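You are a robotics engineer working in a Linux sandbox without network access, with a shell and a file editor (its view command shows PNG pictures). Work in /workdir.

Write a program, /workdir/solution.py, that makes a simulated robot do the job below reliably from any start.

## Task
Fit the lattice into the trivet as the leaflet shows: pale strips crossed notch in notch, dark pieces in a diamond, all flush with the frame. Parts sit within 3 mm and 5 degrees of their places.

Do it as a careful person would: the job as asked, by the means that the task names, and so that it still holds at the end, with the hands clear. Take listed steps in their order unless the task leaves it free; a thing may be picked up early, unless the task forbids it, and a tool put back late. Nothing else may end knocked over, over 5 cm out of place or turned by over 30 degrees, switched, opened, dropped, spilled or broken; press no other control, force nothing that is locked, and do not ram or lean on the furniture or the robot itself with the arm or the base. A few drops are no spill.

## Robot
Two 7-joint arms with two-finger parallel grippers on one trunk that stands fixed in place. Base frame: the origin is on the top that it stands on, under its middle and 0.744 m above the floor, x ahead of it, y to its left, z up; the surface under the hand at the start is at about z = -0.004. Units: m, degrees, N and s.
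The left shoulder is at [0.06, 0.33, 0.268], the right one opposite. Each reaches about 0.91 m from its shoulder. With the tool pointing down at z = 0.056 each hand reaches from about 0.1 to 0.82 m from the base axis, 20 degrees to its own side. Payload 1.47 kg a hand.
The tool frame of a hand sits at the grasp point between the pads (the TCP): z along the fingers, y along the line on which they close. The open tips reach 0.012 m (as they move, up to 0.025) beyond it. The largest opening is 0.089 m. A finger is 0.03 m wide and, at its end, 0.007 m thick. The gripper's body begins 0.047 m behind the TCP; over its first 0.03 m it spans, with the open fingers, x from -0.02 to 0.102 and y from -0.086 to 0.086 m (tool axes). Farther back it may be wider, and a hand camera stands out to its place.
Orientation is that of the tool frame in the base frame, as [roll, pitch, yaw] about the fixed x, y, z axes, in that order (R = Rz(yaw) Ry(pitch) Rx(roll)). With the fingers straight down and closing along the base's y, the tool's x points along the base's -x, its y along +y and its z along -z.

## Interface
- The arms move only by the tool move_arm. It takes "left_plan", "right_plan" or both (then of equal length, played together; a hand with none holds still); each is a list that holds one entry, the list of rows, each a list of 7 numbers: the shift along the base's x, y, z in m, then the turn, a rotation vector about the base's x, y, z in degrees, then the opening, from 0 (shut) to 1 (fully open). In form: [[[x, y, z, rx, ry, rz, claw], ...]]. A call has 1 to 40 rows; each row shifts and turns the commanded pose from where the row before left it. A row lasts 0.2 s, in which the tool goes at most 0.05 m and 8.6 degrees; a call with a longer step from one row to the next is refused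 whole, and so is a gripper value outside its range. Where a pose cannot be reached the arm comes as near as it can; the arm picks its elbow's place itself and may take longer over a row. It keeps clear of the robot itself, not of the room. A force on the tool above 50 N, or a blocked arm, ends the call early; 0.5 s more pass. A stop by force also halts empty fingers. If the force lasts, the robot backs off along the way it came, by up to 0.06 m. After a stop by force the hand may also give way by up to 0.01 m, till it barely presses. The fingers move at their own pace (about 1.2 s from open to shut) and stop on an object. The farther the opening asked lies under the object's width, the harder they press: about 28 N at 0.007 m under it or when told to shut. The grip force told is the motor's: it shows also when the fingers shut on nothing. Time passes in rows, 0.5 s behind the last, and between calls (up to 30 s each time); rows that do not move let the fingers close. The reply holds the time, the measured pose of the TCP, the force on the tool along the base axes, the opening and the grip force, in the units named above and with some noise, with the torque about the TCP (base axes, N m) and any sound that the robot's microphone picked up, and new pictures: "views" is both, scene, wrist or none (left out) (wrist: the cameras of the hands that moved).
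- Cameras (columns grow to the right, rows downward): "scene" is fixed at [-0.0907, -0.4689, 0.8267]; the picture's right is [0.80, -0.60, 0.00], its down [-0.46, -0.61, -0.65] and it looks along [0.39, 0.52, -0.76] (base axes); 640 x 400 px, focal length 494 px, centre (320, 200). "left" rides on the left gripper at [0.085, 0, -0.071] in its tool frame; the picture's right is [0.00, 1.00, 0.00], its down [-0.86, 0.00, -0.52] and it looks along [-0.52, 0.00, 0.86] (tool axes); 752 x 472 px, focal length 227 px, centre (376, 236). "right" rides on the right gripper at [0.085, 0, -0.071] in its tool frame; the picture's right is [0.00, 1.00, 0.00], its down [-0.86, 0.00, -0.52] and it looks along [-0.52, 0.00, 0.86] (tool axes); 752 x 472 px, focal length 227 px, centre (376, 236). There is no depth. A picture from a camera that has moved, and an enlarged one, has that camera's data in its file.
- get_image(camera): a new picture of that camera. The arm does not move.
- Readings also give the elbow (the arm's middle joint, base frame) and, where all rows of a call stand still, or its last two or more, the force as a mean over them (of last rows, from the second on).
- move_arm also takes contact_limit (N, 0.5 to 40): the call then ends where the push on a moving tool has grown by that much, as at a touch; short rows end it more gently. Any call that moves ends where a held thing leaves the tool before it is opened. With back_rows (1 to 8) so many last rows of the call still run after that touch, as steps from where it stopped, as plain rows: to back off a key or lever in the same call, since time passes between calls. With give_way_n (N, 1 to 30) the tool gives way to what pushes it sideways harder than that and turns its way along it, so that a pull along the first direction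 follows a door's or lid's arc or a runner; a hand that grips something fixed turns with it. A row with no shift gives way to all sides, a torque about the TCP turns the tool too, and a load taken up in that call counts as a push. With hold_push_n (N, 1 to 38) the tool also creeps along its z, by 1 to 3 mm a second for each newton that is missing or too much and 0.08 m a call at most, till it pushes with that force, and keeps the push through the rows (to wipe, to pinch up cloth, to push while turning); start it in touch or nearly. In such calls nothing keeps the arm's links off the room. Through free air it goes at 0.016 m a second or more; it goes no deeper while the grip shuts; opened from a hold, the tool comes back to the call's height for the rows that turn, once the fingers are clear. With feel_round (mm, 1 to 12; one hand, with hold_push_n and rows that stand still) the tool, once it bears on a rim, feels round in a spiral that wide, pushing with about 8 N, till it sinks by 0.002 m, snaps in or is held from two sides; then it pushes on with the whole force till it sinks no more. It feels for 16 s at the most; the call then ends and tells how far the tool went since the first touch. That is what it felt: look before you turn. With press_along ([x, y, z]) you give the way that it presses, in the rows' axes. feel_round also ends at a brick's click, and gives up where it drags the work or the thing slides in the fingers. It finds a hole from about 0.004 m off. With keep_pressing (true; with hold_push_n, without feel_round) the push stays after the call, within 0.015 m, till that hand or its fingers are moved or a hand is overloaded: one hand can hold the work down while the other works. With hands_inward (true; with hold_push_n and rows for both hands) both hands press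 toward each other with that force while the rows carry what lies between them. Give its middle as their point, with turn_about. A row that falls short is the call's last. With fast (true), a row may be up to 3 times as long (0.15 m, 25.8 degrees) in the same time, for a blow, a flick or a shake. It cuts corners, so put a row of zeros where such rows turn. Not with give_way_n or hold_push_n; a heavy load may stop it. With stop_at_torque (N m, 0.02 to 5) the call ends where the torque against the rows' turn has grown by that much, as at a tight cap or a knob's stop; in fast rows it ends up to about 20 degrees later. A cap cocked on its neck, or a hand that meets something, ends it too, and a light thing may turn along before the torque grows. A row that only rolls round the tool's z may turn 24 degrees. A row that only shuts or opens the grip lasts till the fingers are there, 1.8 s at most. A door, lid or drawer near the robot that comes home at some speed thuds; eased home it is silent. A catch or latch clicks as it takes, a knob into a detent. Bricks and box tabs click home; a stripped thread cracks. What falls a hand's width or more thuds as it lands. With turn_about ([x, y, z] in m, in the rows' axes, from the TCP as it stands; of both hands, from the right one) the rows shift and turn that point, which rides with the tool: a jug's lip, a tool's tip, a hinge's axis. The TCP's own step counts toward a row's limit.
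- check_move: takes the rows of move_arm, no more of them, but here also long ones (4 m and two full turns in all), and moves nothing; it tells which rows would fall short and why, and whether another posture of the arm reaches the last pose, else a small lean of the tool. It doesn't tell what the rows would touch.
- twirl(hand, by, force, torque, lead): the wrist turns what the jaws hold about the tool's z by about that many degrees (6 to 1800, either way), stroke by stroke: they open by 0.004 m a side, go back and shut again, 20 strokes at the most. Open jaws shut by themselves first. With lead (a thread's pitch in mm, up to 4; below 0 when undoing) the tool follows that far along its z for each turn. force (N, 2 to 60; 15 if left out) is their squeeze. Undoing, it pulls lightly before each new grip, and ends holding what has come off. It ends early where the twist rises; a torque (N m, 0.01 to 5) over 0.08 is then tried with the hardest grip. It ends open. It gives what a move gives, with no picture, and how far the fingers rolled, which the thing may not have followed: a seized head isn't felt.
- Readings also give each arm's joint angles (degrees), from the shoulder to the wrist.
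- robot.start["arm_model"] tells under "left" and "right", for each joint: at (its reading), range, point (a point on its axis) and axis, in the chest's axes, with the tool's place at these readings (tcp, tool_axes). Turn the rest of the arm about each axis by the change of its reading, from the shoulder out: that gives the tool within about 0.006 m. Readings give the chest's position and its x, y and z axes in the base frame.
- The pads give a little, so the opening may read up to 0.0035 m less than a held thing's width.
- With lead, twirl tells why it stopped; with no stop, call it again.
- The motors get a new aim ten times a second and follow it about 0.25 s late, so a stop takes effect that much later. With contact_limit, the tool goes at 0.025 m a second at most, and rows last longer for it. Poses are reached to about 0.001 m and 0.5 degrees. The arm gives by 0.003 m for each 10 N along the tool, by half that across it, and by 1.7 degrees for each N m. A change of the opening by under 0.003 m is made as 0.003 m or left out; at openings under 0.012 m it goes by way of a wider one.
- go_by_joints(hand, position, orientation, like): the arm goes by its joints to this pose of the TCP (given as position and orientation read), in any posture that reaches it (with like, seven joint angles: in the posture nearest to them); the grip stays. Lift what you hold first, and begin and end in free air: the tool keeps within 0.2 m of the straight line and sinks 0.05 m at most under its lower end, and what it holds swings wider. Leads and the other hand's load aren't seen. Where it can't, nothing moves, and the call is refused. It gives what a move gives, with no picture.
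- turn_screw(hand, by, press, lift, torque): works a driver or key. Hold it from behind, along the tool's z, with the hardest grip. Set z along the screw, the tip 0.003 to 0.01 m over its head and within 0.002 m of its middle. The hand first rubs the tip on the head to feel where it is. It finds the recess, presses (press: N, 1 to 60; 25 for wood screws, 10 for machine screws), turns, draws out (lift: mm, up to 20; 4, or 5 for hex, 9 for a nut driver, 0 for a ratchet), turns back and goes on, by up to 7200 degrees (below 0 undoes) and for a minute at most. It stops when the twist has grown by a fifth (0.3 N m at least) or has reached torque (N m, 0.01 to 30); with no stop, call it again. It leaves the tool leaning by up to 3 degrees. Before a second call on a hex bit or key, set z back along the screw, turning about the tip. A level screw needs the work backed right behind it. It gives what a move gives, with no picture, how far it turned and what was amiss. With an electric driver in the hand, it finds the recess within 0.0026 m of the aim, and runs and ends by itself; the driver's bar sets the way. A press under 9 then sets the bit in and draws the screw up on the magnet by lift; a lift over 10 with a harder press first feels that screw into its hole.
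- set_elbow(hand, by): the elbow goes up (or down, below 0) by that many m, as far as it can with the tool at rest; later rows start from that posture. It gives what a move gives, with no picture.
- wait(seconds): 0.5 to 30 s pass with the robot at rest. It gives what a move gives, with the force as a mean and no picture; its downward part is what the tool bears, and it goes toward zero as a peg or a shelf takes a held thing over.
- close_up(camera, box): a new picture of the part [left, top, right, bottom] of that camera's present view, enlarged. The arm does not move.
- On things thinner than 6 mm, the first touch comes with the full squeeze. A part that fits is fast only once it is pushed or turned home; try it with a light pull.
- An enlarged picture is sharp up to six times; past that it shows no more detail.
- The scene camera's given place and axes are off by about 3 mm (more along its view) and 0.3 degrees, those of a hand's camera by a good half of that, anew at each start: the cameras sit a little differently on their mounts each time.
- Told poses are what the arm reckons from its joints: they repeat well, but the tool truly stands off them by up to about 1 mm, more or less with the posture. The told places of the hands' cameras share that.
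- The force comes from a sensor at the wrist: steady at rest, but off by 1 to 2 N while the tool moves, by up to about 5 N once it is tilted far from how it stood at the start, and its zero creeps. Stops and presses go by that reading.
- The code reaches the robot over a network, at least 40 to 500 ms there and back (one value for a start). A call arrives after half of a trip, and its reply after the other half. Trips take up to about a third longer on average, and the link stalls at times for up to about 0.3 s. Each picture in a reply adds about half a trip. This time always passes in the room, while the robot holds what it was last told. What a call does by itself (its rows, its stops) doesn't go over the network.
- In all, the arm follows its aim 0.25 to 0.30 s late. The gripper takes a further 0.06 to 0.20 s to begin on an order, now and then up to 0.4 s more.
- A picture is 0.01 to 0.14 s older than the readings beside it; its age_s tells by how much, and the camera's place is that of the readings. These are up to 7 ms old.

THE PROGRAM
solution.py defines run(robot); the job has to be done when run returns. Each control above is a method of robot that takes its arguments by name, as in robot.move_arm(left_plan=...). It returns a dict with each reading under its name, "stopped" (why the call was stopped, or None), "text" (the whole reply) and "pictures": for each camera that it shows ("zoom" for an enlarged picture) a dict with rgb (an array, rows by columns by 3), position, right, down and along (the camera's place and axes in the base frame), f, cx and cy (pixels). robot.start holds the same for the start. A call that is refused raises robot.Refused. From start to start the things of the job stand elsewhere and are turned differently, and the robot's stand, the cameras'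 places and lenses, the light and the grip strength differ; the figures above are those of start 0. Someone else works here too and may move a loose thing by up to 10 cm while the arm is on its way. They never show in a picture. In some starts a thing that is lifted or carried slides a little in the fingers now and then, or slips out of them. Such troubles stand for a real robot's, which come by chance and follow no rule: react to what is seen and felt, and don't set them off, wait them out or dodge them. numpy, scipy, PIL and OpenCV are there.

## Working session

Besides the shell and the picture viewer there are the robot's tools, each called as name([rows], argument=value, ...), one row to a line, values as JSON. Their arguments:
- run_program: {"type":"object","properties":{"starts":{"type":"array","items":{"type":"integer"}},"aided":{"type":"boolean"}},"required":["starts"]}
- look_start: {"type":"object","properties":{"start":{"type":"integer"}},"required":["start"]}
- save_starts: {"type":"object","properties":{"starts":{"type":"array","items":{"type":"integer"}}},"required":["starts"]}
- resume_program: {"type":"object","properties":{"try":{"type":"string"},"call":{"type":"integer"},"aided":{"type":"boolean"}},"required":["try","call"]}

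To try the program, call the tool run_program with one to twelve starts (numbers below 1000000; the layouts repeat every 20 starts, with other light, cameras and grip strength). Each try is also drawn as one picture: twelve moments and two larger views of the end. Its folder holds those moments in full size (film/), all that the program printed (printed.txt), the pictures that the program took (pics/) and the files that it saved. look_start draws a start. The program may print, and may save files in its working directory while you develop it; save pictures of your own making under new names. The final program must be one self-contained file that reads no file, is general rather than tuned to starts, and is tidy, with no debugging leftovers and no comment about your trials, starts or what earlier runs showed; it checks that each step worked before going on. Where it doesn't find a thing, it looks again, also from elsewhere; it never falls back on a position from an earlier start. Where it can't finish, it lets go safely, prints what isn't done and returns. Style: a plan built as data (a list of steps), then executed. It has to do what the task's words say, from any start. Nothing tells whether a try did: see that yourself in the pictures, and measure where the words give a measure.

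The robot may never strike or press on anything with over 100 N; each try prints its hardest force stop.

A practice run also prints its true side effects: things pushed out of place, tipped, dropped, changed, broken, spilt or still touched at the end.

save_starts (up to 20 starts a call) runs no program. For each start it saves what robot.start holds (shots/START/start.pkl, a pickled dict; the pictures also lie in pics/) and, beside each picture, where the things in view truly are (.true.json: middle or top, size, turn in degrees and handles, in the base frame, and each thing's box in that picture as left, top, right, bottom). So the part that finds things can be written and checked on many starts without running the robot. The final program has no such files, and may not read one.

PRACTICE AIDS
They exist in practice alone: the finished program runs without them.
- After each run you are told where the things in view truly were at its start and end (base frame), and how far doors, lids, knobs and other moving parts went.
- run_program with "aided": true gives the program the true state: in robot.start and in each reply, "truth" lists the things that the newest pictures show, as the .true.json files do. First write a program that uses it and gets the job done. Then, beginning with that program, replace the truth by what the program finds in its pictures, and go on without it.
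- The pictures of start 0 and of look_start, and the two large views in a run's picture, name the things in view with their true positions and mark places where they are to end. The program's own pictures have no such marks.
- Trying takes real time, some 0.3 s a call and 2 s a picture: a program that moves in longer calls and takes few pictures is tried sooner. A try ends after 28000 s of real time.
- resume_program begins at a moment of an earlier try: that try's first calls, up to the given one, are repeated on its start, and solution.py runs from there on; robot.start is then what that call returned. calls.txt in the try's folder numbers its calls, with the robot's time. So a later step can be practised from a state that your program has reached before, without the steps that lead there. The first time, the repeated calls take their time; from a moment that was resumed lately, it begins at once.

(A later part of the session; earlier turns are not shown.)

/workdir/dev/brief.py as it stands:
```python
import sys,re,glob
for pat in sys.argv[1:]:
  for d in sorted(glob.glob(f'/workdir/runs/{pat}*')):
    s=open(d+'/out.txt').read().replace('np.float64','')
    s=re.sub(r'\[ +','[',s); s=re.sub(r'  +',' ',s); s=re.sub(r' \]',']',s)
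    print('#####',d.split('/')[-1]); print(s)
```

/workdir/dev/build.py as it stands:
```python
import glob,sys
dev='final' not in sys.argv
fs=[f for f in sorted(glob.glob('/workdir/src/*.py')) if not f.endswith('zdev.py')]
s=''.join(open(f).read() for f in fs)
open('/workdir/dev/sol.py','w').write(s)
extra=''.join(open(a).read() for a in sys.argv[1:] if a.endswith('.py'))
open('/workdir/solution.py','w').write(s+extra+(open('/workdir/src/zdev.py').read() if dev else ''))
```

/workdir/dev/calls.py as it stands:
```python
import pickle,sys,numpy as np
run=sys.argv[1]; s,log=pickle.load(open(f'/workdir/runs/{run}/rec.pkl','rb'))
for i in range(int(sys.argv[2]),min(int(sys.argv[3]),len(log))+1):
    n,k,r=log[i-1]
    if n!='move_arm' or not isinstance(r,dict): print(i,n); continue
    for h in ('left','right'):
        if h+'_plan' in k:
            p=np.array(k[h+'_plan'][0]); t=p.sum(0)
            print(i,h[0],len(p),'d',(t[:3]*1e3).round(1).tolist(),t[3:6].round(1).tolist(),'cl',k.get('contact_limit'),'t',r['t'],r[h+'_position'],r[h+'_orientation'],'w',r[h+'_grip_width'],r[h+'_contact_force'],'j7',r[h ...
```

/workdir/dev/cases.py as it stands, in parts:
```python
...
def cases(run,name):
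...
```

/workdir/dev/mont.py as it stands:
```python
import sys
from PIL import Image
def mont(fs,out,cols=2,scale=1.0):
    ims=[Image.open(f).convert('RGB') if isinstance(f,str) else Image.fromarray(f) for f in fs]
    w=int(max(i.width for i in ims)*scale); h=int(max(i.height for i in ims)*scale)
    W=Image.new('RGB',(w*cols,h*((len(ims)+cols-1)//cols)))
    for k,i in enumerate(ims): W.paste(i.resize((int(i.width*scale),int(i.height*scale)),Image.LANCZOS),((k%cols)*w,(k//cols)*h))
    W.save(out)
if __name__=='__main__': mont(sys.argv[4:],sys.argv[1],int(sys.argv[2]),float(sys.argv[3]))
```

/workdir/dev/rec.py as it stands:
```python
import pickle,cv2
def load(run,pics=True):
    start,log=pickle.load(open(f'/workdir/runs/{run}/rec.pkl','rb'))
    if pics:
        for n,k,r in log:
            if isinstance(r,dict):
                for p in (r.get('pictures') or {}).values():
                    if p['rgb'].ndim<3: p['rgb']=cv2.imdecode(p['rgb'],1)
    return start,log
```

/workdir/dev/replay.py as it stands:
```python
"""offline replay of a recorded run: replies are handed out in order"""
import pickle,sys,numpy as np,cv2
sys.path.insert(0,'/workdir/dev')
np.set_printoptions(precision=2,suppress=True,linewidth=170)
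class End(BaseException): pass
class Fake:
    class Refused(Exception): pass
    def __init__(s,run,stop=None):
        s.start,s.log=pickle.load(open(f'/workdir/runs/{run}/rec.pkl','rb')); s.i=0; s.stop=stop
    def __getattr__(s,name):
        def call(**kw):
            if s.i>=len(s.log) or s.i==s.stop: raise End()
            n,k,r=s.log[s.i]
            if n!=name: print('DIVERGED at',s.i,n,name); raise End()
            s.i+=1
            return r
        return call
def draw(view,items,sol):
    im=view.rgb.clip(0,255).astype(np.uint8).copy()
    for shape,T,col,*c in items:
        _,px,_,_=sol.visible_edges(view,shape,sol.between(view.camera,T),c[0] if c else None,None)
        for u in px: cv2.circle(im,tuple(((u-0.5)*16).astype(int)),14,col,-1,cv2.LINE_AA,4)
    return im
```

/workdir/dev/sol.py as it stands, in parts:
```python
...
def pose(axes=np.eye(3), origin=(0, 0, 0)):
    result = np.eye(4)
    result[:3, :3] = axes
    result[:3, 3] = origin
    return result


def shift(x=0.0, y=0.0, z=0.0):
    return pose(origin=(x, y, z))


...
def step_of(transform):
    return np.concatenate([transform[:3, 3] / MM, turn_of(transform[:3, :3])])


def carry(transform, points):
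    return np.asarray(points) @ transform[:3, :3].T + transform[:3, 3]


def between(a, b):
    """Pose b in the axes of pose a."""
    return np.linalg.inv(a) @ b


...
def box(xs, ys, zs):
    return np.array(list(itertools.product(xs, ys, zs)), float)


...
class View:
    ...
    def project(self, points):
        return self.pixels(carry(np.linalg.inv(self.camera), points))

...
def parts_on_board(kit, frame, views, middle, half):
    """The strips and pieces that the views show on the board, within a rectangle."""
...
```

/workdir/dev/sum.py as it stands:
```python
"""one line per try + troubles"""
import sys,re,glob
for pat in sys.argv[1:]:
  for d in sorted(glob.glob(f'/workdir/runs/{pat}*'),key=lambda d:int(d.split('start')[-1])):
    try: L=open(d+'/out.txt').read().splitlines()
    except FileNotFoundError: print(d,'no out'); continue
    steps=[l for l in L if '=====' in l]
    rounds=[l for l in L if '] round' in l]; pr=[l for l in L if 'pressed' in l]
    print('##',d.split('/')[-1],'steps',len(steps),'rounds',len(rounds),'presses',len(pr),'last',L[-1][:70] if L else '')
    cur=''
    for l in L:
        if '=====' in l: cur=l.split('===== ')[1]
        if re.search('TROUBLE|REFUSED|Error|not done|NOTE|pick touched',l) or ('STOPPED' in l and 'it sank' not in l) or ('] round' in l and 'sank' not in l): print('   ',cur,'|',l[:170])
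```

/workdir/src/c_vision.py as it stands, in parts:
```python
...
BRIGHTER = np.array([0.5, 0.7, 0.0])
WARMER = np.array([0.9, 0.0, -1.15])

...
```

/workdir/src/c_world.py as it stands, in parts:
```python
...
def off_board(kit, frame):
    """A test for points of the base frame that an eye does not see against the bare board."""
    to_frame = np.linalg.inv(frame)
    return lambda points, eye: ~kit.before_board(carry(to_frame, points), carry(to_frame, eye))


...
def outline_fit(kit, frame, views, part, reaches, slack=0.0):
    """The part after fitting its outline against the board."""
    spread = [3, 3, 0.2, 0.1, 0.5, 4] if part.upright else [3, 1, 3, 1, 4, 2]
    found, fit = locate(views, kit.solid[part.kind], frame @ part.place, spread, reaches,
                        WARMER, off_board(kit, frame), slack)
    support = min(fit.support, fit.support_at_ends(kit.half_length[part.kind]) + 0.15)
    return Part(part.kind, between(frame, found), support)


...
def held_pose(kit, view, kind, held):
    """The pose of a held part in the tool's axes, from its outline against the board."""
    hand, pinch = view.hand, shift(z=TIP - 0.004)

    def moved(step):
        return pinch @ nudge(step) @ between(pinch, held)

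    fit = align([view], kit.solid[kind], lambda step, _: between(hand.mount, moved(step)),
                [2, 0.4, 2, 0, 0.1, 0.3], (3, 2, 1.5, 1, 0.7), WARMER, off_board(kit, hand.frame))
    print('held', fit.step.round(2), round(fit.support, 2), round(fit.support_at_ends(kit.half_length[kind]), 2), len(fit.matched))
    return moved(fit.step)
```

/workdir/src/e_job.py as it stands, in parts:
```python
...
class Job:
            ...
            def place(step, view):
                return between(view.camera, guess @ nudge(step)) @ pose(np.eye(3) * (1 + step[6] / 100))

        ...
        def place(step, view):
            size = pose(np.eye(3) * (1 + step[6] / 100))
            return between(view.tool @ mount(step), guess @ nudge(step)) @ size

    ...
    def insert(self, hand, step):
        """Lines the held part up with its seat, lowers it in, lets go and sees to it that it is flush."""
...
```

```bash
cd /workdir; grep -h survey runs/021*/out.txt | awk '{print NF-2}' | tr '\n' ' '; grep -h "sight" runs/021*/out.txt | grep -v File; cat > /tmp/t1.py <<'E'
import sys; sys.path.insert(0,'/workdir/dev')
from cases import *
run='021_start26'
cs=list(cases(run,'parts_on_board'))
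call,(kit,frame,views,mid,half)=cs[1]
old=sol.outline_fit
def of(kit,frame,views,part,reaches,slack=0.0):
    r=old(kit,frame,views,part,reaches,slack); print(part.kind,(part.place[:3,3]*1e3).round(1),(r.place[:3,3]*1e3).round(1),round(r.place[2,2]),round(r.support,2)); return r
sol.outline_fit=of
ps=sol.parts_on_board(kit,frame,views,mid,half)
ims=[draw(v,[(kit.solid[p.kind],frame@p.place,(255,0,0),sol.WARMER) for p in ps],sol) for v in views[2:6]]
s,log=load(run)
ims+= [log[53][2]['pictures']['zoom']['rgb'],log[82][2]['pictures']['zoom']['rgb']]
mont(ims,'/tmp/m.png',2,1)
E
python3 /tmp/t1.py
```

```text
8 7 8 5 5 8 8 6 8 6 8 7 8 6 8 6 8 6 8 6 [54] sight [ 0.4 -0.6 -0.  -0.  -0.5  0.5] 0.92 cost 0.1
[54] sight [ 0.2  1.2  0.1  0.  -0.7  0. ] 0.66 cost 0.1
[83] sight [ 0.2  1.   0.1  0.  -0.6  0. ] 0.77 cost 0.1
[54] sight [ 0.3 -1.   0.1 -0.   0.3 -0. ] 0.86 cost 0.2
[54] sight [-0.2 -0.4  0.1 -0.   0.2 -0.1] 0.93 cost 0.1
[54] sight [ 0.3 -0.6  0.1  0.   0.6  0. ] 0.92 cost 0.2
[54] sight [ 0.4 -1.1  0.1 -0.   0.5 -0. ] 0.97 cost 0.2
[54] sight [-0.9  0.3 -0.1 -0.  -0.4 -0.2] 0.87 cost 0.2
[54] sight [ 0.1 -0.7  0.1  0.   0.3 -0.1] 0.85 cost 0.1
[54] sight [ 0.2 -0.9  0.1 -0.   0.6  0.1] 0.95 cost 0.1
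strip [ -1.5 265.  -13.2] [ -1.  264.8 -13.1] 1 0.9
strip [ -1.  264.8 -13.1] [ -1.  264.8 -12.8] -1 0.95
strip [  0.  296.5 -13.2] [ -1.1 297.6 -13. ] 1 0.93
strip [ -1.1 297.6 -13. ] [ -1.1 297.8 -12.8] -1 0.64
strip [ -1.5 328.  -13.2] [ -1.  329.4 -13.3] 1 0.74
strip [ -1.  329.4 -13.3] [ -1.2 330.4 -12.9] -1 0.9
strip [  0.  199.  -13.2] [ -0.6 200.6 -13. ] 1 0.98
strip [ -0.6 200.6 -13. ] [ -0.7 200.4 -12.7] 1 0.94
strip [ -1.5 166.  -13.2] [ -0.2 168.  -13. ] 1 0.99
strip [ -0.2 168.  -13. ] [ -0.2 168.  -12.6] 1 0.85
strip [ -1.5 232.  -13.2] [ -1.  232.2 -13. ] 1 1.0
strip [ -1.  232.2 -13. ] [ -1.  232.3 -12.7] 1 0.97
```

View /tmp/m.png

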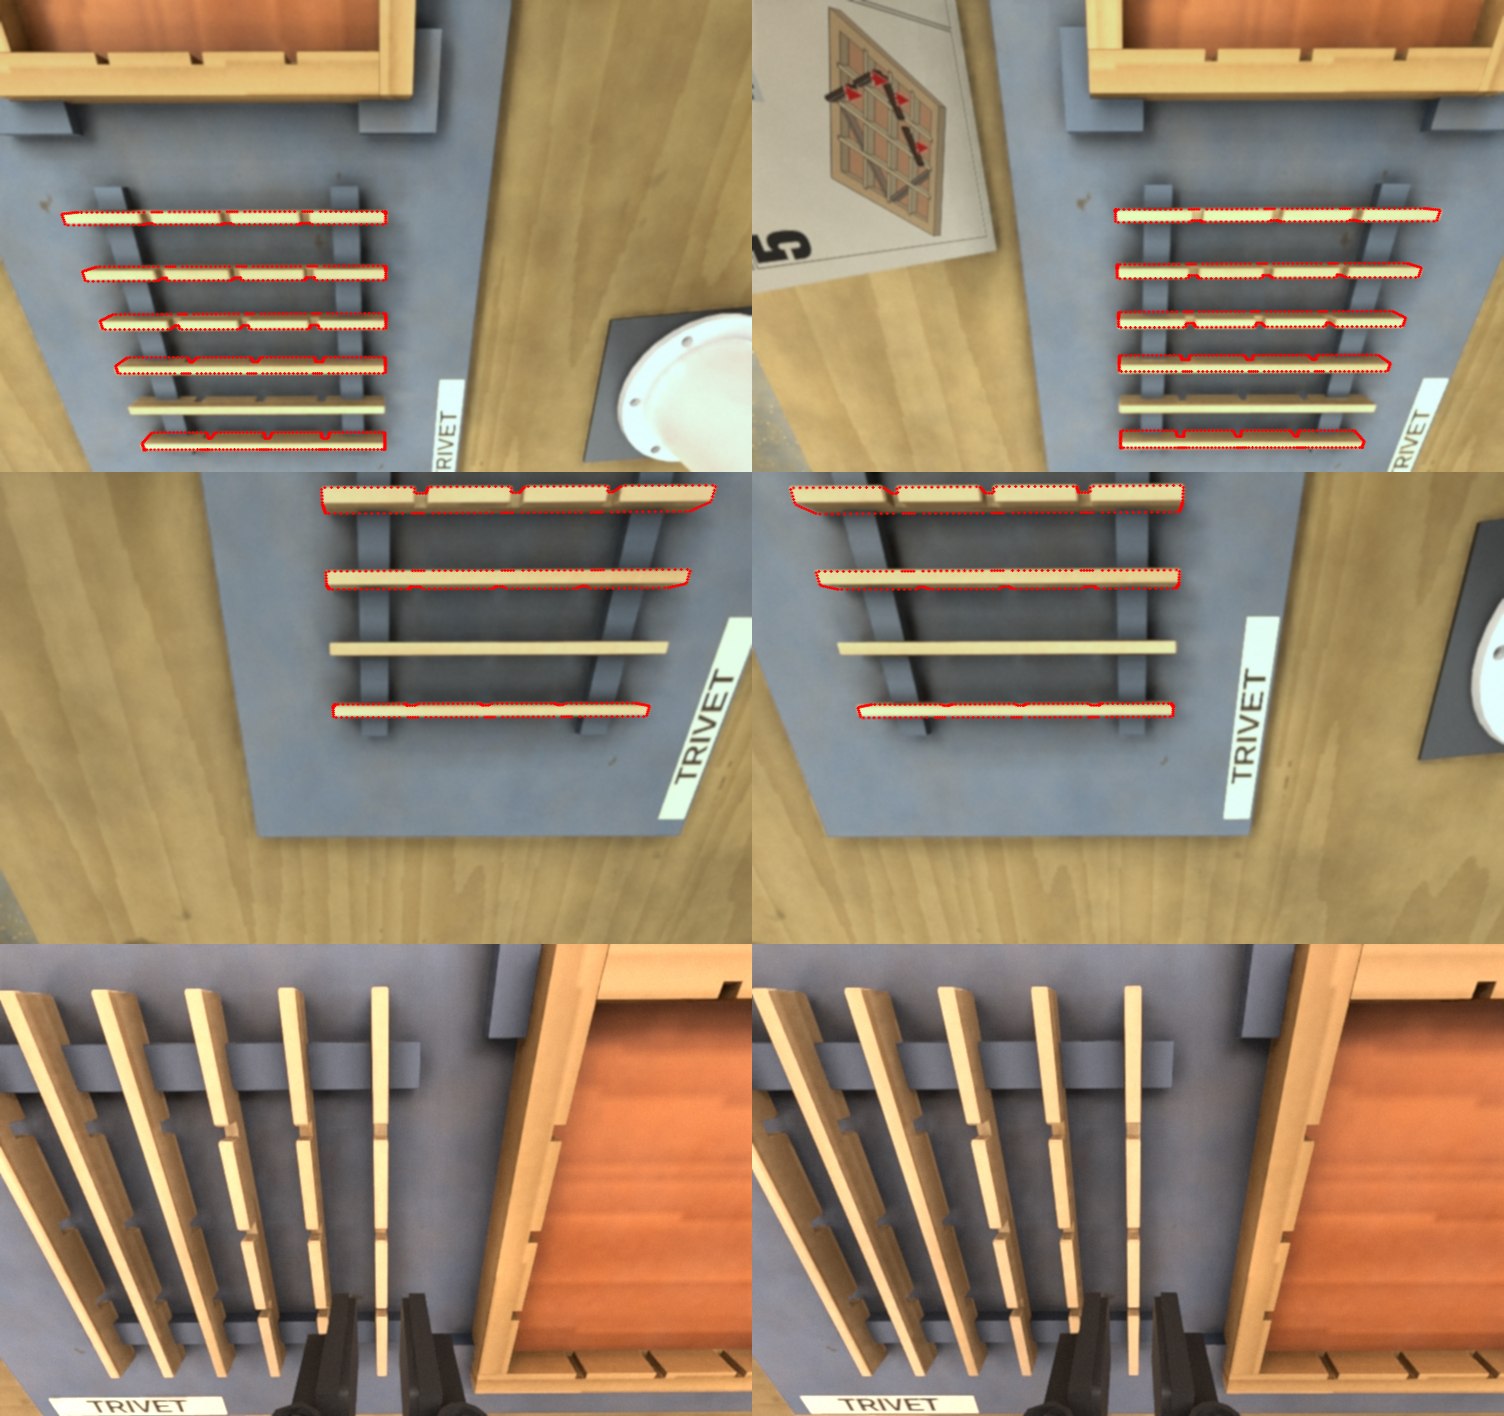

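```bash
cd /workdir && grep -h survey runs/021_start{22,30}/out.txt; cat dev/truth.py; cat > /tmp/t2.py <<'E'
import sys; sys.path.insert(0,'/workdir/dev')
from cases import *
import glob,os
from multiprocessing import Pool
def f(run):
    out=run
    cs=list(cases(run,'parts_on_board'))
    if len(cs)<2: return out
    call,(kit,frame,views,mid,half)=cs[1]
    for W in ([0.9,0,-1.15],[0.6,0.4,-0.9],[0.5,0.4,-0.6]):
        sol.WARMER=np.array(W)
        ps=sorted(sol.parts_on_board(kit,frame,views,mid,half),key=lambda p:p.place[1,3])
        out+='\n   '+' '.join('%s%.1f,%.1f|%.2f'%(p.kind[0],*p.place[:2,3]*1e3,p.support) for p in ps)
    return out
runs=[os.path.basename(d) for pat in sys.argv[1:] for d in sorted(glob.glob('/workdir/runs/'+pat))]
for o in Pool(2).map(f,runs): print(o)
E
python3 /tmp/t2.py '021*'
```

```text
[26] survey p(133,0,-12|1|1.00) p(-16,-341,-12|1|1.00) p(8,-196,-12|1|1.00) p(48,-359,-12|1|1.00) p(30,-132,-12|1|1.00) p(92,-202,-12|1|0.96) p(128,-253,-12|1|0.75) p(131,-324,-12|1|0.75)
[52] survey s(-2,257,-12|-1|0.98) s(-1,225,-12|1|0.96) s(-1,320,-12|-1|0.94) s(-2,289,-12|-1|0.92) s(41,162,-12|1|0.92) s(-79,127,-12|1|0.75) p(133,1,-12|1|1.00)
[26] survey p(27,-364,-12|1|1.00) p(132,20,-12|1|1.00) p(11,-172,-12|1|1.00) p(-79,-155,-12|1|1.00) p(122,-160,-12|1|1.00) p(-8,-289,-12|1|0.97) p(140,-242,-12|1|0.75) p(135,-329,-12|1|0.75)
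[52] survey s(2,256,-12|-1|0.99) s(2,288,-12|-1|0.98) s(2,319,-12|-1|0.98) s(1,225,-12|1|0.98) s(1,194,-12|1|0.96) s(0,162,-12|1|0.93) p(133,20,-12|1|0.98)
import json,glob,numpy as np
def truth(i):
    out=[]
    for c in ('scene','left','right'):
        for o in json.load(open(f'/workdir/shots/{i}/pics/000_{c}.true.json'))['things']:
            if not any(p['name']==o['name'] and p['centre']==o['centre'] for p in out): out.append(o)
    return out
021_start22
   p133.0,1.7|1.00 s-79.8,127.8|0.75 s42.0,162.3|0.92 s-1.9,225.9|0.96 s-2.1,257.1|0.98 s-2.6,289.2|0.92 s-1.9,320.6|0.94
   p133.1,1.6|1.00 s-79.9,127.3|0.75 s42.2,162.6|0.99 s-1.9,225.6|1.00 s-2.1,256.9|0.98 s-2.1,288.4|0.98 s-2.1,320.3|0.97
   s-79.9,127.3|0.75 s42.2,162.6|0.99 s-1.8,225.6|1.00 s-2.1,256.9|0.98 s-2.1,288.4|0.98 s-2.0,320.4|0.97
021_start26
   s-0.2,168.0|0.85 s-0.7,200.4|0.94 s-1.0,232.3|0.97 s-1.0,264.8|0.95 s-1.2,330.4|0.90
   s-0.3,167.8|0.98 s-0.6,200.4|0.98 s-1.0,232.3|0.99 s-1.0,264.8|0.97 s-1.0,297.4|0.98 s-1.1,330.3|0.98
   s-0.2,167.8|0.98 s-0.6,200.4|0.94 s-1.0,232.3|0.99 s-1.0,264.7|0.94 s-0.9,297.4|0.98 s-1.1,330.4|0.98
021_start27
   s0.2,169.6|0.91 s0.3,202.4|0.96 s0.3,234.8|0.99 s0.3,267.8|0.98 s0.3,300.6|0.87 s0.3,333.8|0.94
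   s0.3,169.5|0.98 s0.3,202.3|0.96 s0.4,234.8|1.00 s0.5,267.6|0.97 s0.4,300.7|0.98 s0.3,333.9|0.97
   s0.3,169.6|0.98 s0.3,202.3|0.94 s0.4,234.8|0.98 s0.5,267.6|0.92 s0.4,300.7|0.97 s0.3,334.0|0.88
021_start28
021_start29
   s-0.1,171.9|0.97 s-0.0,205.5|0.97 s-0.2,238.4|0.98 s-0.1,271.6|0.98 s-0.5,305.3|0.97 s-0.3,339.0|0.97
   s0.3,172.1|0.98 s0.2,205.3|0.98 s0.1,238.6|0.99 s-0.0,271.9|0.96 s-0.0,305.4|0.98 s-0.1,338.9|0.96
   s0.3,172.2|0.98 s0.3,205.3|0.96 s0.1,238.6|0.97 s0.0,271.9|0.95 s0.0,305.4|0.98 s0.0,338.9|0.92
021_start30
   p133.1,20.9|0.98 s0.9,162.7|0.93 s1.2,194.5|0.96 s1.5,225.9|0.98 s2.1,256.4|0.99 s2.0,288.1|0.98 s2.1,319.8|0.98
   p133.2,20.8|0.92 s1.2,162.7|0.98 s1.3,194.3|0.95 s1.6,225.7|0.99 s2.2,256.3|0.98 s2.2,287.9|0.98 s2.1,319.8|0.98
   s1.2,162.7|0.98 s1.3,194.3|0.93 s1.6,225.6|0.98 s2.3,256.3|0.97 s2.2,287.8|0.97 s2.1,319.9|0.97
021_start31
   s-0.6,164.7|0.96 s-0.4,196.4|0.95 s-0.5,228.0|1.00 s-0.5,259.7|1.00 s-0.6,291.6|0.98 s-0.4,323.6|0.96
   s-0.4,164.5|0.98 s-0.4,196.4|0.97 s-0.5,227.8|1.00 s-0.4,259.6|0.98 s-0.5,291.4|0.98 s-0.2,323.6|0.98
   s-0.4,164.6|0.98 s-0.4,196.4|0.95 s-0.4,227.8|0.97 s-0.4,259.6|0.98 s-0.4,291.3|0.98 s-0.2,323.6|0.97
021_start33
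   s-5.2,146.6|0.99 s0.7,208.3|0.98 s1.0,241.7|0.97 s1.0,275.6|0.97 s0.7,309.3|0.98 s0.9,343.8|0.98
   s-4.9,146.3|1.00 s0.8,208.2|0.97 s1.1,241.9|0.98 s1.1,275.7|0.95 s1.1,309.9|0.98 s1.0,343.8|0.97
   s-4.8,146.3|1.00 s0.8,208.2|0.97 s1.1,241.9|0.98 s1.1,275.7|0.91 s1.1,309.9|0.98 s1.0,343.9|0.97
021_start34
   s1.0,175.9|0.93 s1.1,209.7|0.97 s2.1,243.9|1.00 s1.9,277.9|0.97 s1.8,312.1|0.97 s2.0,346.4|0.97
   s1.2,175.8|0.98 s1.2,209.6|0.97 s2.1,243.9|0.99 s2.0,277.8|0.97 s2.0,312.1|0.98 s2.1,346.2|0.97
   s1.2,175.8|0.98 s1.3,209.6|0.96 s2.1,243.9|0.98 s2.1,277.7|0.96 s2.1,312.2|0.97 s2.2,346.2|0.93
021_start35
   s-1.2,132.5|0.97 s-1.4,198.9|0.96 s-2.4,230.4|0.98 s-2.6,262.6|0.98 s-2.4,295.3|0.94 s-2.5,327.5|0.96
   s-1.1,132.4|0.98 s-1.3,198.7|0.97 s-2.4,230.4|0.99 s-2.5,262.6|0.97 s-2.4,294.9|0.98 s-2.4,327.5|0.98
   s-1.0,132.4|0.95 s-1.3,198.7|0.94 s-2.4,230.4|0.98 s-2.5,262.6|0.95 s-2.4,294.9|0.98 s-2.3,327.6|0.96
```

```bash
cd /workdir && python3 - <<'E'
p='src/c_vision.py'; s=open(p).read()
s=s.replace('''WARMER = np.array([0.9, 0.0, -1.15])''','''AGAINST_BOARD = {"strip": np.array([0.6, 0.4, -0.9]), "piece": np.array([0.9, 0.0, -1.15])}''')
open(p,'w').write(s)
p='src/c_world.py'; s=open(p).read()
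s=s.replace('''WARMER, off_board(kit, frame), slack''','''AGAINST_BOARD[part.kind], off_board(kit, frame), slack''')
s=s.replace('''(3, 2, 1.5, 1, 0.7), WARMER,''','''(3, 2, 1.5, 1, 0.7), AGAINST_BOARD[kind],''')
open(p,'w').write(s)
E
python3 dev/build.py && python3 dev/lint.py
```

```text
unused rest
```

run_program(starts=[28,26])

```text
start 28: the program ran to its end; ended at 345 s after 188 calls; force stops 0; side effects: none; picture: runs/022_start28/film.png
truly, at the start (base frame, m): notched strip middle [0.466, 0.1, 0.021], turned -175.0 degrees; notched strip middle [0.406, 0.235, 0.023], turned -7.0 degrees; notched strip middle [0.398, 0.169, 0.023], turned -7.0 degrees; notched strip middle [0.41, 0.267, 0.023], turned -7.0 degrees; notched strip middle [0.402, 0.202, 0.023], turned -7.0 degrees; notched strip middle [0.414, 0.3, 0.023], turned -7.0 degrees; pointed piece middle [0.287, -0.164, 0.021], turned 147.0 degrees; pointed piece middle [0.303, -0.248, 0.023], turned -7.0 degrees; pointed piece middle [0.358, -0.374, 0.021], turned 143.0 degrees; pointed piece middle [0.29, -0.386, 0.021], turned -28.0 degrees; pointed piece middle [0.469, -0.204, 0.021], turned -50.0 degrees; pointed piece middle [0.401, -0.178, 0.021], turned -146.0 degrees; pointed piece middle [0.468, -0.371, 0.021], turned 2.0 degrees; pointed piece middle [0.41, -0.386, 0.021], turned 103.0 degrees; lattice frame middle [0.374, -0.031, 0.024], turned -97.0 degrees; blue jig board middle [0.374, -0.031, 0.012], turned -97.0 degrees
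truly, at the end (base frame, m): notched strip middle [0.466, 0.1, 0.021], turned -175.0 degrees; notched strip middle [0.406, 0.235, 0.023], turned -7.0 degrees; notched strip middle [0.422, -0.036, 0.026], turned -97.0 degrees; notched strip middle [0.41, 0.267, 0.023], turned -7.0 degrees; notched strip middle [0.374, -0.031, 0.026], turned -97.0 degrees; notched strip middle [0.414, 0.3, 0.023], turned -7.0 degrees; pointed piece middle [0.287, -0.164, 0.021], turned 147.0 degrees; pointed piece middle [0.303, -0.248, 0.023], turned -7.0 degrees; pointed piece middle [0.358, -0.374, 0.021], turned 143.0 degrees; pointed piece middle [0.29, -0.386, 0.021], turned -28.0 degrees; pointed piece middle [0.469, -0.204, 0.021], turned -50.0 degrees; pointed piece middle [0.401, -0.178, 0.021], turned -146.0 degrees; pointed piece middle [0.468, -0.371, 0.021], turned 2.0 degrees; pointed piece middle [0.41, -0.386, 0.021], turned 103.0 degrees

start 26: the program ran to its end; ended at 694 s after 360 calls; force stops 0; side effects: none; picture: runs/022_start26/film.png
truly, at the start (base frame, m): notched strip middle [0.399, 0.171, 0.02], turned -5.0 degrees; notched strip middle [0.408, 0.267, 0.02], turned -5.0 degrees; notched strip middle [0.402, 0.203, 0.02], turned -5.0 degrees; notched strip middle [0.411, 0.3, 0.02], turned -5.0 degrees; notched strip middle [0.405, 0.235, 0.02], turned -5.0 degrees; notched strip middle [0.414, 0.332, 0.02], turned -5.0 degrees; pointed piece middle [0.384, -0.157, 0.018], turned -147.0 degrees; pointed piece middle [0.3, -0.146, 0.018], turned 176.0 degrees; pointed piece middle [0.314, -0.329, 0.018], turned -175.0 degrees; pointed piece middle [0.314, -0.292, 0.02], turned -5.0 degrees; pointed piece middle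 [0.492, -0.145, 0.018], turned 168.0 degrees; pointed piece middle [0.375, -0.212, 0.018], turned -165.0 degrees; pointed piece middle [0.452, -0.265, 0.018], turned 113.0 degrees; pointed piece middle [0.317, -0.374, 0.018], turned 65.0 degrees; lattice frame middle [0.384, 0.004, 0.02], turned -95.0 degrees; blue jig board middle [0.384, 0.004, 0.008], turned -95.0 degrees
truly, at the end (base frame, m): notched strip middle [0.433, 0.0, 0.023], turned -95.0 degrees; notched strip middle [0.38, -0.043, 0.023], turned -5.0 degrees; notched strip middle [0.385, 0.005, 0.023], turned -95.0 degrees; notched strip middle [0.385, 0.005, 0.023], turned -5.0 degrees; notched strip middle [0.337, 0.009, 0.023], turned -95.0 degrees; notched strip middle [0.389, 0.052, 0.023], turned -5.0 degrees; pointed piece middle [0.458, 0.022, 0.023], turned -50.0 degrees; pointed piece middle [0.415, 0.074, 0.023], turned -50.0 degrees; pointed piece middle [0.355, -0.064, 0.023], turned -50.0 degrees; pointed piece middle [0.316, 0.035, 0.023], turned 40.0 degrees; pointed piece middle [0.311, -0.013, 0.023], turned -50.0 degrees; pointed piece middle [0.368, 0.078, 0.023], turned -141.0 degrees; pointed piece middle [0.454, -0.026, 0.023], turned -140.0 degrees; pointed piece middle [0.402, -0.069, 0.023], turned 41.0 degrees
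```

```bash
cd /workdir; python3 dev/sum.py 022; grep "survey s" runs/022_start28/out.txt | head -3;  cat > /tmp/t1.py <<'E'
import sys; sys.path.insert(0,'/workdir/dev')
from cases import *
run=sys.argv[1]
cs=list(cases(run,'parts_on_board'))
call,(kit,frame,views,mid,half)=cs[int(sys.argv[2])]
old=sol.outline_fit
def of(kit,frame,views,part,reaches,slack=0.0):
    r=old(kit,frame,views,part,reaches,slack); print(part.kind,(part.place[:3,3]*1e3).round(1),(r.place[:3,3]*1e3).round(1),round(r.place[2,2]),round(r.support,2)); return r
sol.outline_fit=of
ps=sol.parts_on_board(kit,frame,views,mid,half)
ims=[draw(v,[(kit.solid[p.kind],frame@p.place,(255,0,0),sol.BRIGHTER) for p in ps],sol) for v in views]
mont(ims,'/tmp/m.png',3,0.7)
E
cp /tmp/t1.py dev/t_one.py; python3 dev/t_one.py 022_start28 1
```

```text
## 022_start26 steps 14 rounds 0 presses 8 last [359] pressed [-0.1]
    lower strip 1 | [59] STOPPED stopped in row 3 (left hand): the held thing left the tool; the commanded pose is now the measured one
    lower strip 1 | [59] TROUBLE the part slipped out of the fingers
## 022_start28 steps 3 rounds 0 presses 0 last [187] not done: lower strip 3 gave up
    lower strip 3 | [101] pick touched 2.4
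    lower strip 3 | [101] TROUBLE the fingers met something on the way down
    lower strip 3 | [119] pick touched 2.5
    lower strip 3 | [119] TROUBLE the fingers met something on the way down
    lower strip 3 | [137] pick touched 2.4
    lower strip 3 | [137] TROUBLE the fingers met something on the way down
    lower strip 3 | [155] pick touched 2.7
    lower strip 3 | [155] TROUBLE the fingers met something on the way down
    lower strip 3 | [173] pick touched 2.4
    lower strip 3 | [173] TROUBLE the fingers met something on the way down
    lower strip 3 | [187] not done: lower strip 3 gave up
[53] survey s(0,234,-13|1|0.99) s(0,300,-13|-1|0.98) s(0,267,-13|-1|0.98) s(0,201,-12|1|0.98) s(0,333,-13|-1|0.94) s(76,140,-13|1|0.75)
[115] survey s(0,267,-13|-1|0.98) s(0,300,-13|-1|0.98) s(0,333,-13|-1|0.94) s(76,140,-13|1|0.75)
[133] survey s(0,300,-13|-1|0.98) s(0,267,-13|-1|0.97) s(1,333,-13|-1|0.92) s(76,140,-13|1|0.75)
strip [  1.5 299.5 -13.4] [  1.  300.2 -13.3] 1 0.9
strip [  1.  300.2 -13.3] [  0.9 300.1 -13.1] -1 0.98
strip [  1.5 332.5 -13.4] [  1.  333.4 -13.3] 1 0.89
strip [  1.  333.4 -13.3] [  1.  333.2 -13.1] -1 0.94
strip [  1.5 266.5 -13.4] [  1.1 267.1 -13.3] 1 0.91
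strip [  1.1 267.1 -13.3] [  0.9 267.1 -13.1] -1 0.98
strip [  1.5 235.  -13.4] [  1.  234.2 -13.3] 1 1.0
strip [  1.  234.2 -13.3] [  1.  234.2 -13.1] 1 0.99
strip [ 75.  140.5 -13.4] [ 76.4 140.7 -13.4] 1 0.75
strip [ 76.4 140.7 -13.4] [ 76.4 140.7 -13.4] 1 0.75
strip [  1.5 202.  -13.4] [  0.3 202.1 -13.2] 1 0.98
strip [  0.3 202.1 -13.2] [  0.3 202.  -13. ] 1 0.98
strip [129.  151.  -13.4] [127.7 151.4 -13.4] 1 0.75
strip [127.7 151.4 -13.4] [123.8 150.6 -13.4] 1 0.52
strip [105.  146.5 -13.4] [103.2 146.3 -13.4] 1 0.54
strip [103.2 146.3 -13.4] [105.1 146.7 -13.3] -1 0.56
strip [ 97.5 145.  -13.4] [ 95.3 144.6 -13.4] 1 0.56
strip [ 95.3 144.6 -13.4] [ 95.8 144.7 -13.4] -1 0.54
strip [112.5 148.  -13.4] [109.4 147.5 -13.4] 1 0.54
strip [109.4 147.5 -13.4] [113.1 148.3 -13.4] -1 0.52
strip [ 88.5 143.5 -13.4] [ 87.6 143.  -13.4] 1 0.55
strip [ 87.6 143.  -13.4] [ 89.1 143.4 -13.4] -1 0.51
strip [ 24.  128.5 -13.4] [ 24.4 129.9 -13.4] 1 0.49
strip [ 24.4 129.9 -13.4] [ 24.4 130.  -13.4] -1 0.49
strip [ 49.5 134.5 -13.4] [ 46.8 134.6 -13.4] 1 0.24
strip [ 46.8 134.6 -13.4] [ 50.7 135.5 -13.4] -1 0.23
strip [ 42.  133.  -13.4] [ 42.2 133.6 -13.4] 1 0.25
strip [ 42.2 133.6 -13.4] [ 48.5 135.  -13.4] -1 0.24
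strip [ 36.  131.5 -13.4] [ 35.9 132.3 -13.4] 1 0.28
strip [ 35.9 132.3 -13.4] [ 38.9 133.1 -13.4] -1 0.26
strip [  4.5 124.  -13.4] [  3.1 125.4 -13.4] 1 0.7
strip [  3.1 125.4 -13.4] [  5.3 126.  -13.4] -1 0.62
strip [ 10.5 125.5 -13.4] [  8.6 126.6 -13.4] 1 0.66
strip [  8.6 126.6 -13.4] [  9.9 127.  -13.4] -1 0.66
strip [-10.5 119.5 -13.4] [-11.3 122.5 -13.4] 1 0.72
strip [-11.3 122.5 -13.4] [ -6.  123.8 -13.4] -1 0.67
```

View /tmp/m.png

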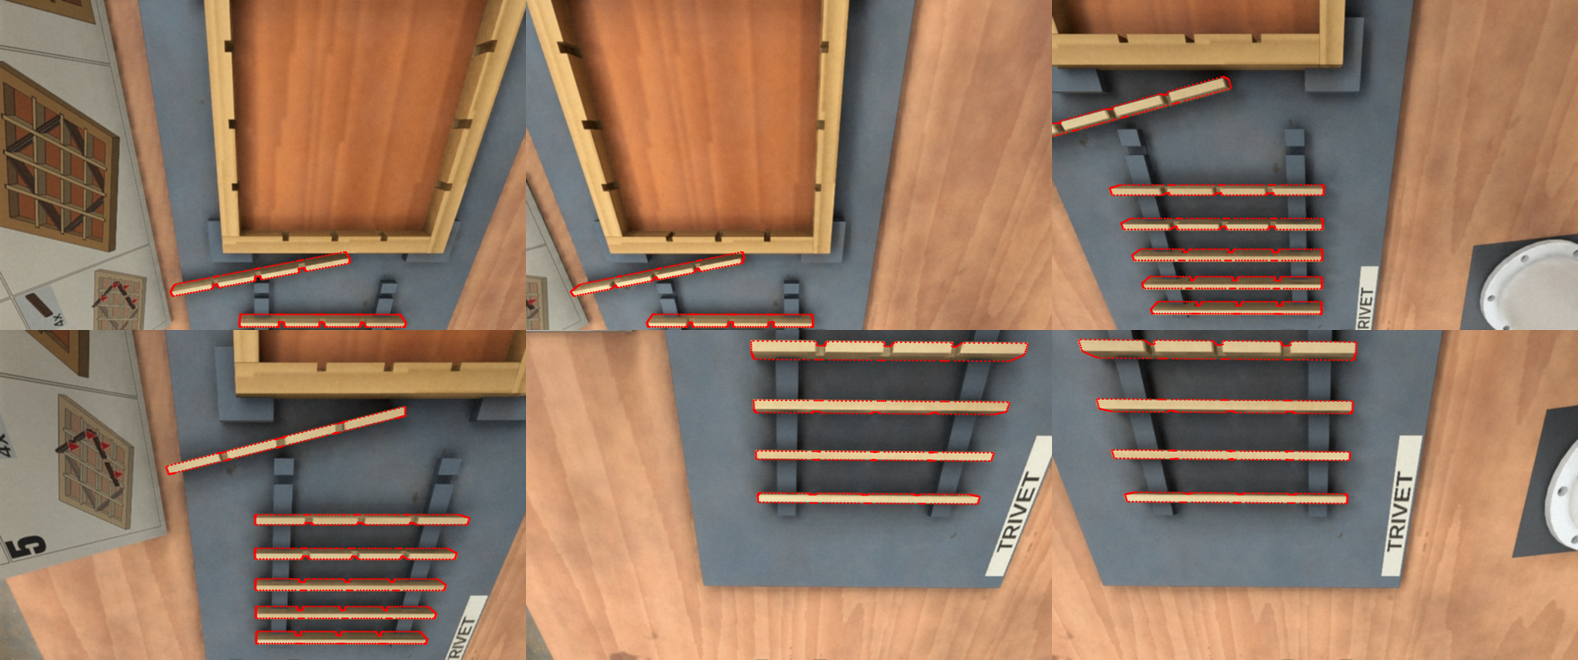

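```bash
cd /workdir && python3 dev/brief.py 022_start28 | sed -n 1,32p; python3 dev/calls.py 022_start28 97 103; python3 - <<'E'
import sys; sys.path.insert(0,'dev')
from cases import *
s,log=load('022_start28')
ims=[r['pictures']['zoom']['rgb'] for n,k,r in log[95:101] if n=='close_up']
cs=list(cases('022_start28','parts_on_board')); call,(kit,frame,views,mid,half)=cs[1]
r=log[100][2]
T=sol.pose(sol.Rotation.from_euler('xyz',r['left_orientation'],degrees=True).as_matrix(),r['left_position'])
print(sol.step_of(sol.between(frame,T@sol.shift(z=sol.TIP))).round(1))
v=views[3]; im=v.raw.copy()
for side in (-1,1):
    P=v.project(sol.carry(T,sol.box((-.015,.015),(side*.007,side*.0136),(sol.TIP,))))
    cv2.polylines(im,[cv2.convexHull(P.astype(np.int32))],True,(255,0,0))
for p in v.project(sol.carry(frame,kit.walls)): cv2.circle(im,tuple(p.astype(int)),0,(0,255,0))
ims.append(cv2.resize(im[:236,200:576],None,fx=2,fy=2))
mont(ims,'/tmp/m.png',2,1)
E
```

```text
##### 022_start28
[6] find [-0.25 -2.34 13.15 0. -0. -1.15 0.16] 1.0
[12] cal [-0.11 1.09 -0.45 -0. 0. 0.25 0.04 -0.8 0.69 0.01 0.17 -0.26] 0.97
[14] rise [1.04 1. 1.] -0.001202558822989426 0.0010019926525291526 [0.37354216 -0.0312073 0.0355] -6.894390357263944
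[27] survey p(-44,-224,-13|1|1.00) p(44,-143,-13|1|1.00) p(-40,-363,-13|1|1.00) p(114,-160,-13|1|1.00) p(24,-343,-13|1|1.00) p(77,-348,-13|1|0.98) p(-70,-142,-13|1|0.98) p(133,-326,-13|1|0.92)
[32] find [1.1 -1.56 9.59 0. 0. -0.84 0.86] 0.95
[38] cal [1.84 -2.1 1.32 0. 0. 0.02 -0.25 -0.52 -1.85 0.1 -0.28 -0.01] 0.95
[40] rise [1. 1. 0.98] 0.0007907560979215564 0.0010061713683111966 [0.37350749 -0.03097275 0.0357] -6.816648127842124
[53] survey s(0,234,-13|1|0.99) s(0,300,-13|-1|0.98) s(0,267,-13|-1|0.98) s(0,201,-12|1|0.98) s(0,333,-13|-1|0.94) s(76,140,-13|1|0.75)
[53] ===== lower strip 1
[55] sight [0.5 -0.4 0.1 0. 0.5 -0.] 1.0 cost 0.1
[58] grip 0.0055 [0. 0. -0.1]
[60] held [0.59 0.21 -0.54 0. -0. -0.08] 1.0 0.6 89
[65] level -0.0
[68] frame [0.22 -0.5 0.23 0.03 0. -0.02] 0.95
[72] lowered True [-0.4 -0.1 0.7] -0.2
[74] proud -0.2
[74] ===== lower strip 2
[77] sight [0.2 0.1 0.1 -0. 0.4 0.] 1.0 cost 0.1
[80] grip 0.0061 [0.2 0.8 0.]
[82] held [0.21 0.18 -0.49 0. -0. 0.] 1.0 0.6 110
[87] level -0.2
[90] frame [0.3 -0.39 0.43 0.02 0.01 0.] 0.92
[94] lowered True [-1.1 1.2 2.] -0.3
[96] proud -0.3
[96] ===== lower strip 3
[99] sight [0. 0.2 0. 0. -0. -0.] 0.75 cost 3.2
[101] pick touched 2.4
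[101] TROUBLE the fingers met something on the way down
[115] survey s(0,267,-13|-1|0.98) s(0,300,-13|-1|0.98) s(0,333,-13|-1|0.94) s(76,140,-13|1|0.75)
[117] sight [0.2 -0.2 0. 0. -0. -0.] 0.75 cost 3.2
[119] pick touched 2.5
97 l 1 d [0.0, -0.0, 20.0] [0.0, -0.0, 0.0] cl None t 176.8 [0.3737, -0.0312, 0.0999] [179.9, -0.4, -96.9] w 0.0148 [0.3, 0.7, 0.1] j7 -43.2  
98 l 17 d [91.5, 136.9, 20.8] [-14.6, 11.3, 100.8] cl None t 181.0 [0.4663, 0.1052, 0.1215] [166.0, 0.1, 5.1] w 0.0148 [-0.1, 0.2, 0.3] j7 15.3  
99 close_up
100 l 2 d [-0.4, 5.1, -55.6] [0.0, -0.0, -0.0] cl None t 182.6 [0.4654, 0.1106, 0.0647] [166.0, 0.1, 5.0] w 0.0148 [0.2, 0.4, -0.3] j7 10.9  
101 l 7 d [0.4, -4.8, -19.2] [0.0, -0.0, -0.0] cl 3 t 185.0 [0.4666, 0.1059, 0.0488] [166.0, 0.0, 5.0] w 0.0148 [0.3, 0.3, 0.0] j7 10.7 stopped in row 7 (left hand): the force on the tool changed by as much 
102 l 6 d [-0.8, 9.6, 38.8] [0.0, 0.0, 0.0] cl None t 187.0 [0.4655, 0.1158, 0.088] [166.0, 0.0, 5.1] w 0.0148 [0.4, 0.4, -0.1] j7 11.7  
103 l 1 d [0.0, -0.0, 13.2] [0.0, 0.0, 0.0] cl None t 188.0 [0.4651, 0.1157, 0.1009] [166.0, 0.0, 5.0] w 0.0148 [0.9, 0.6, -0.1] j7 12.6  
[ 77.4 141.1 -10.8 165.2  17.1   2.1]
```

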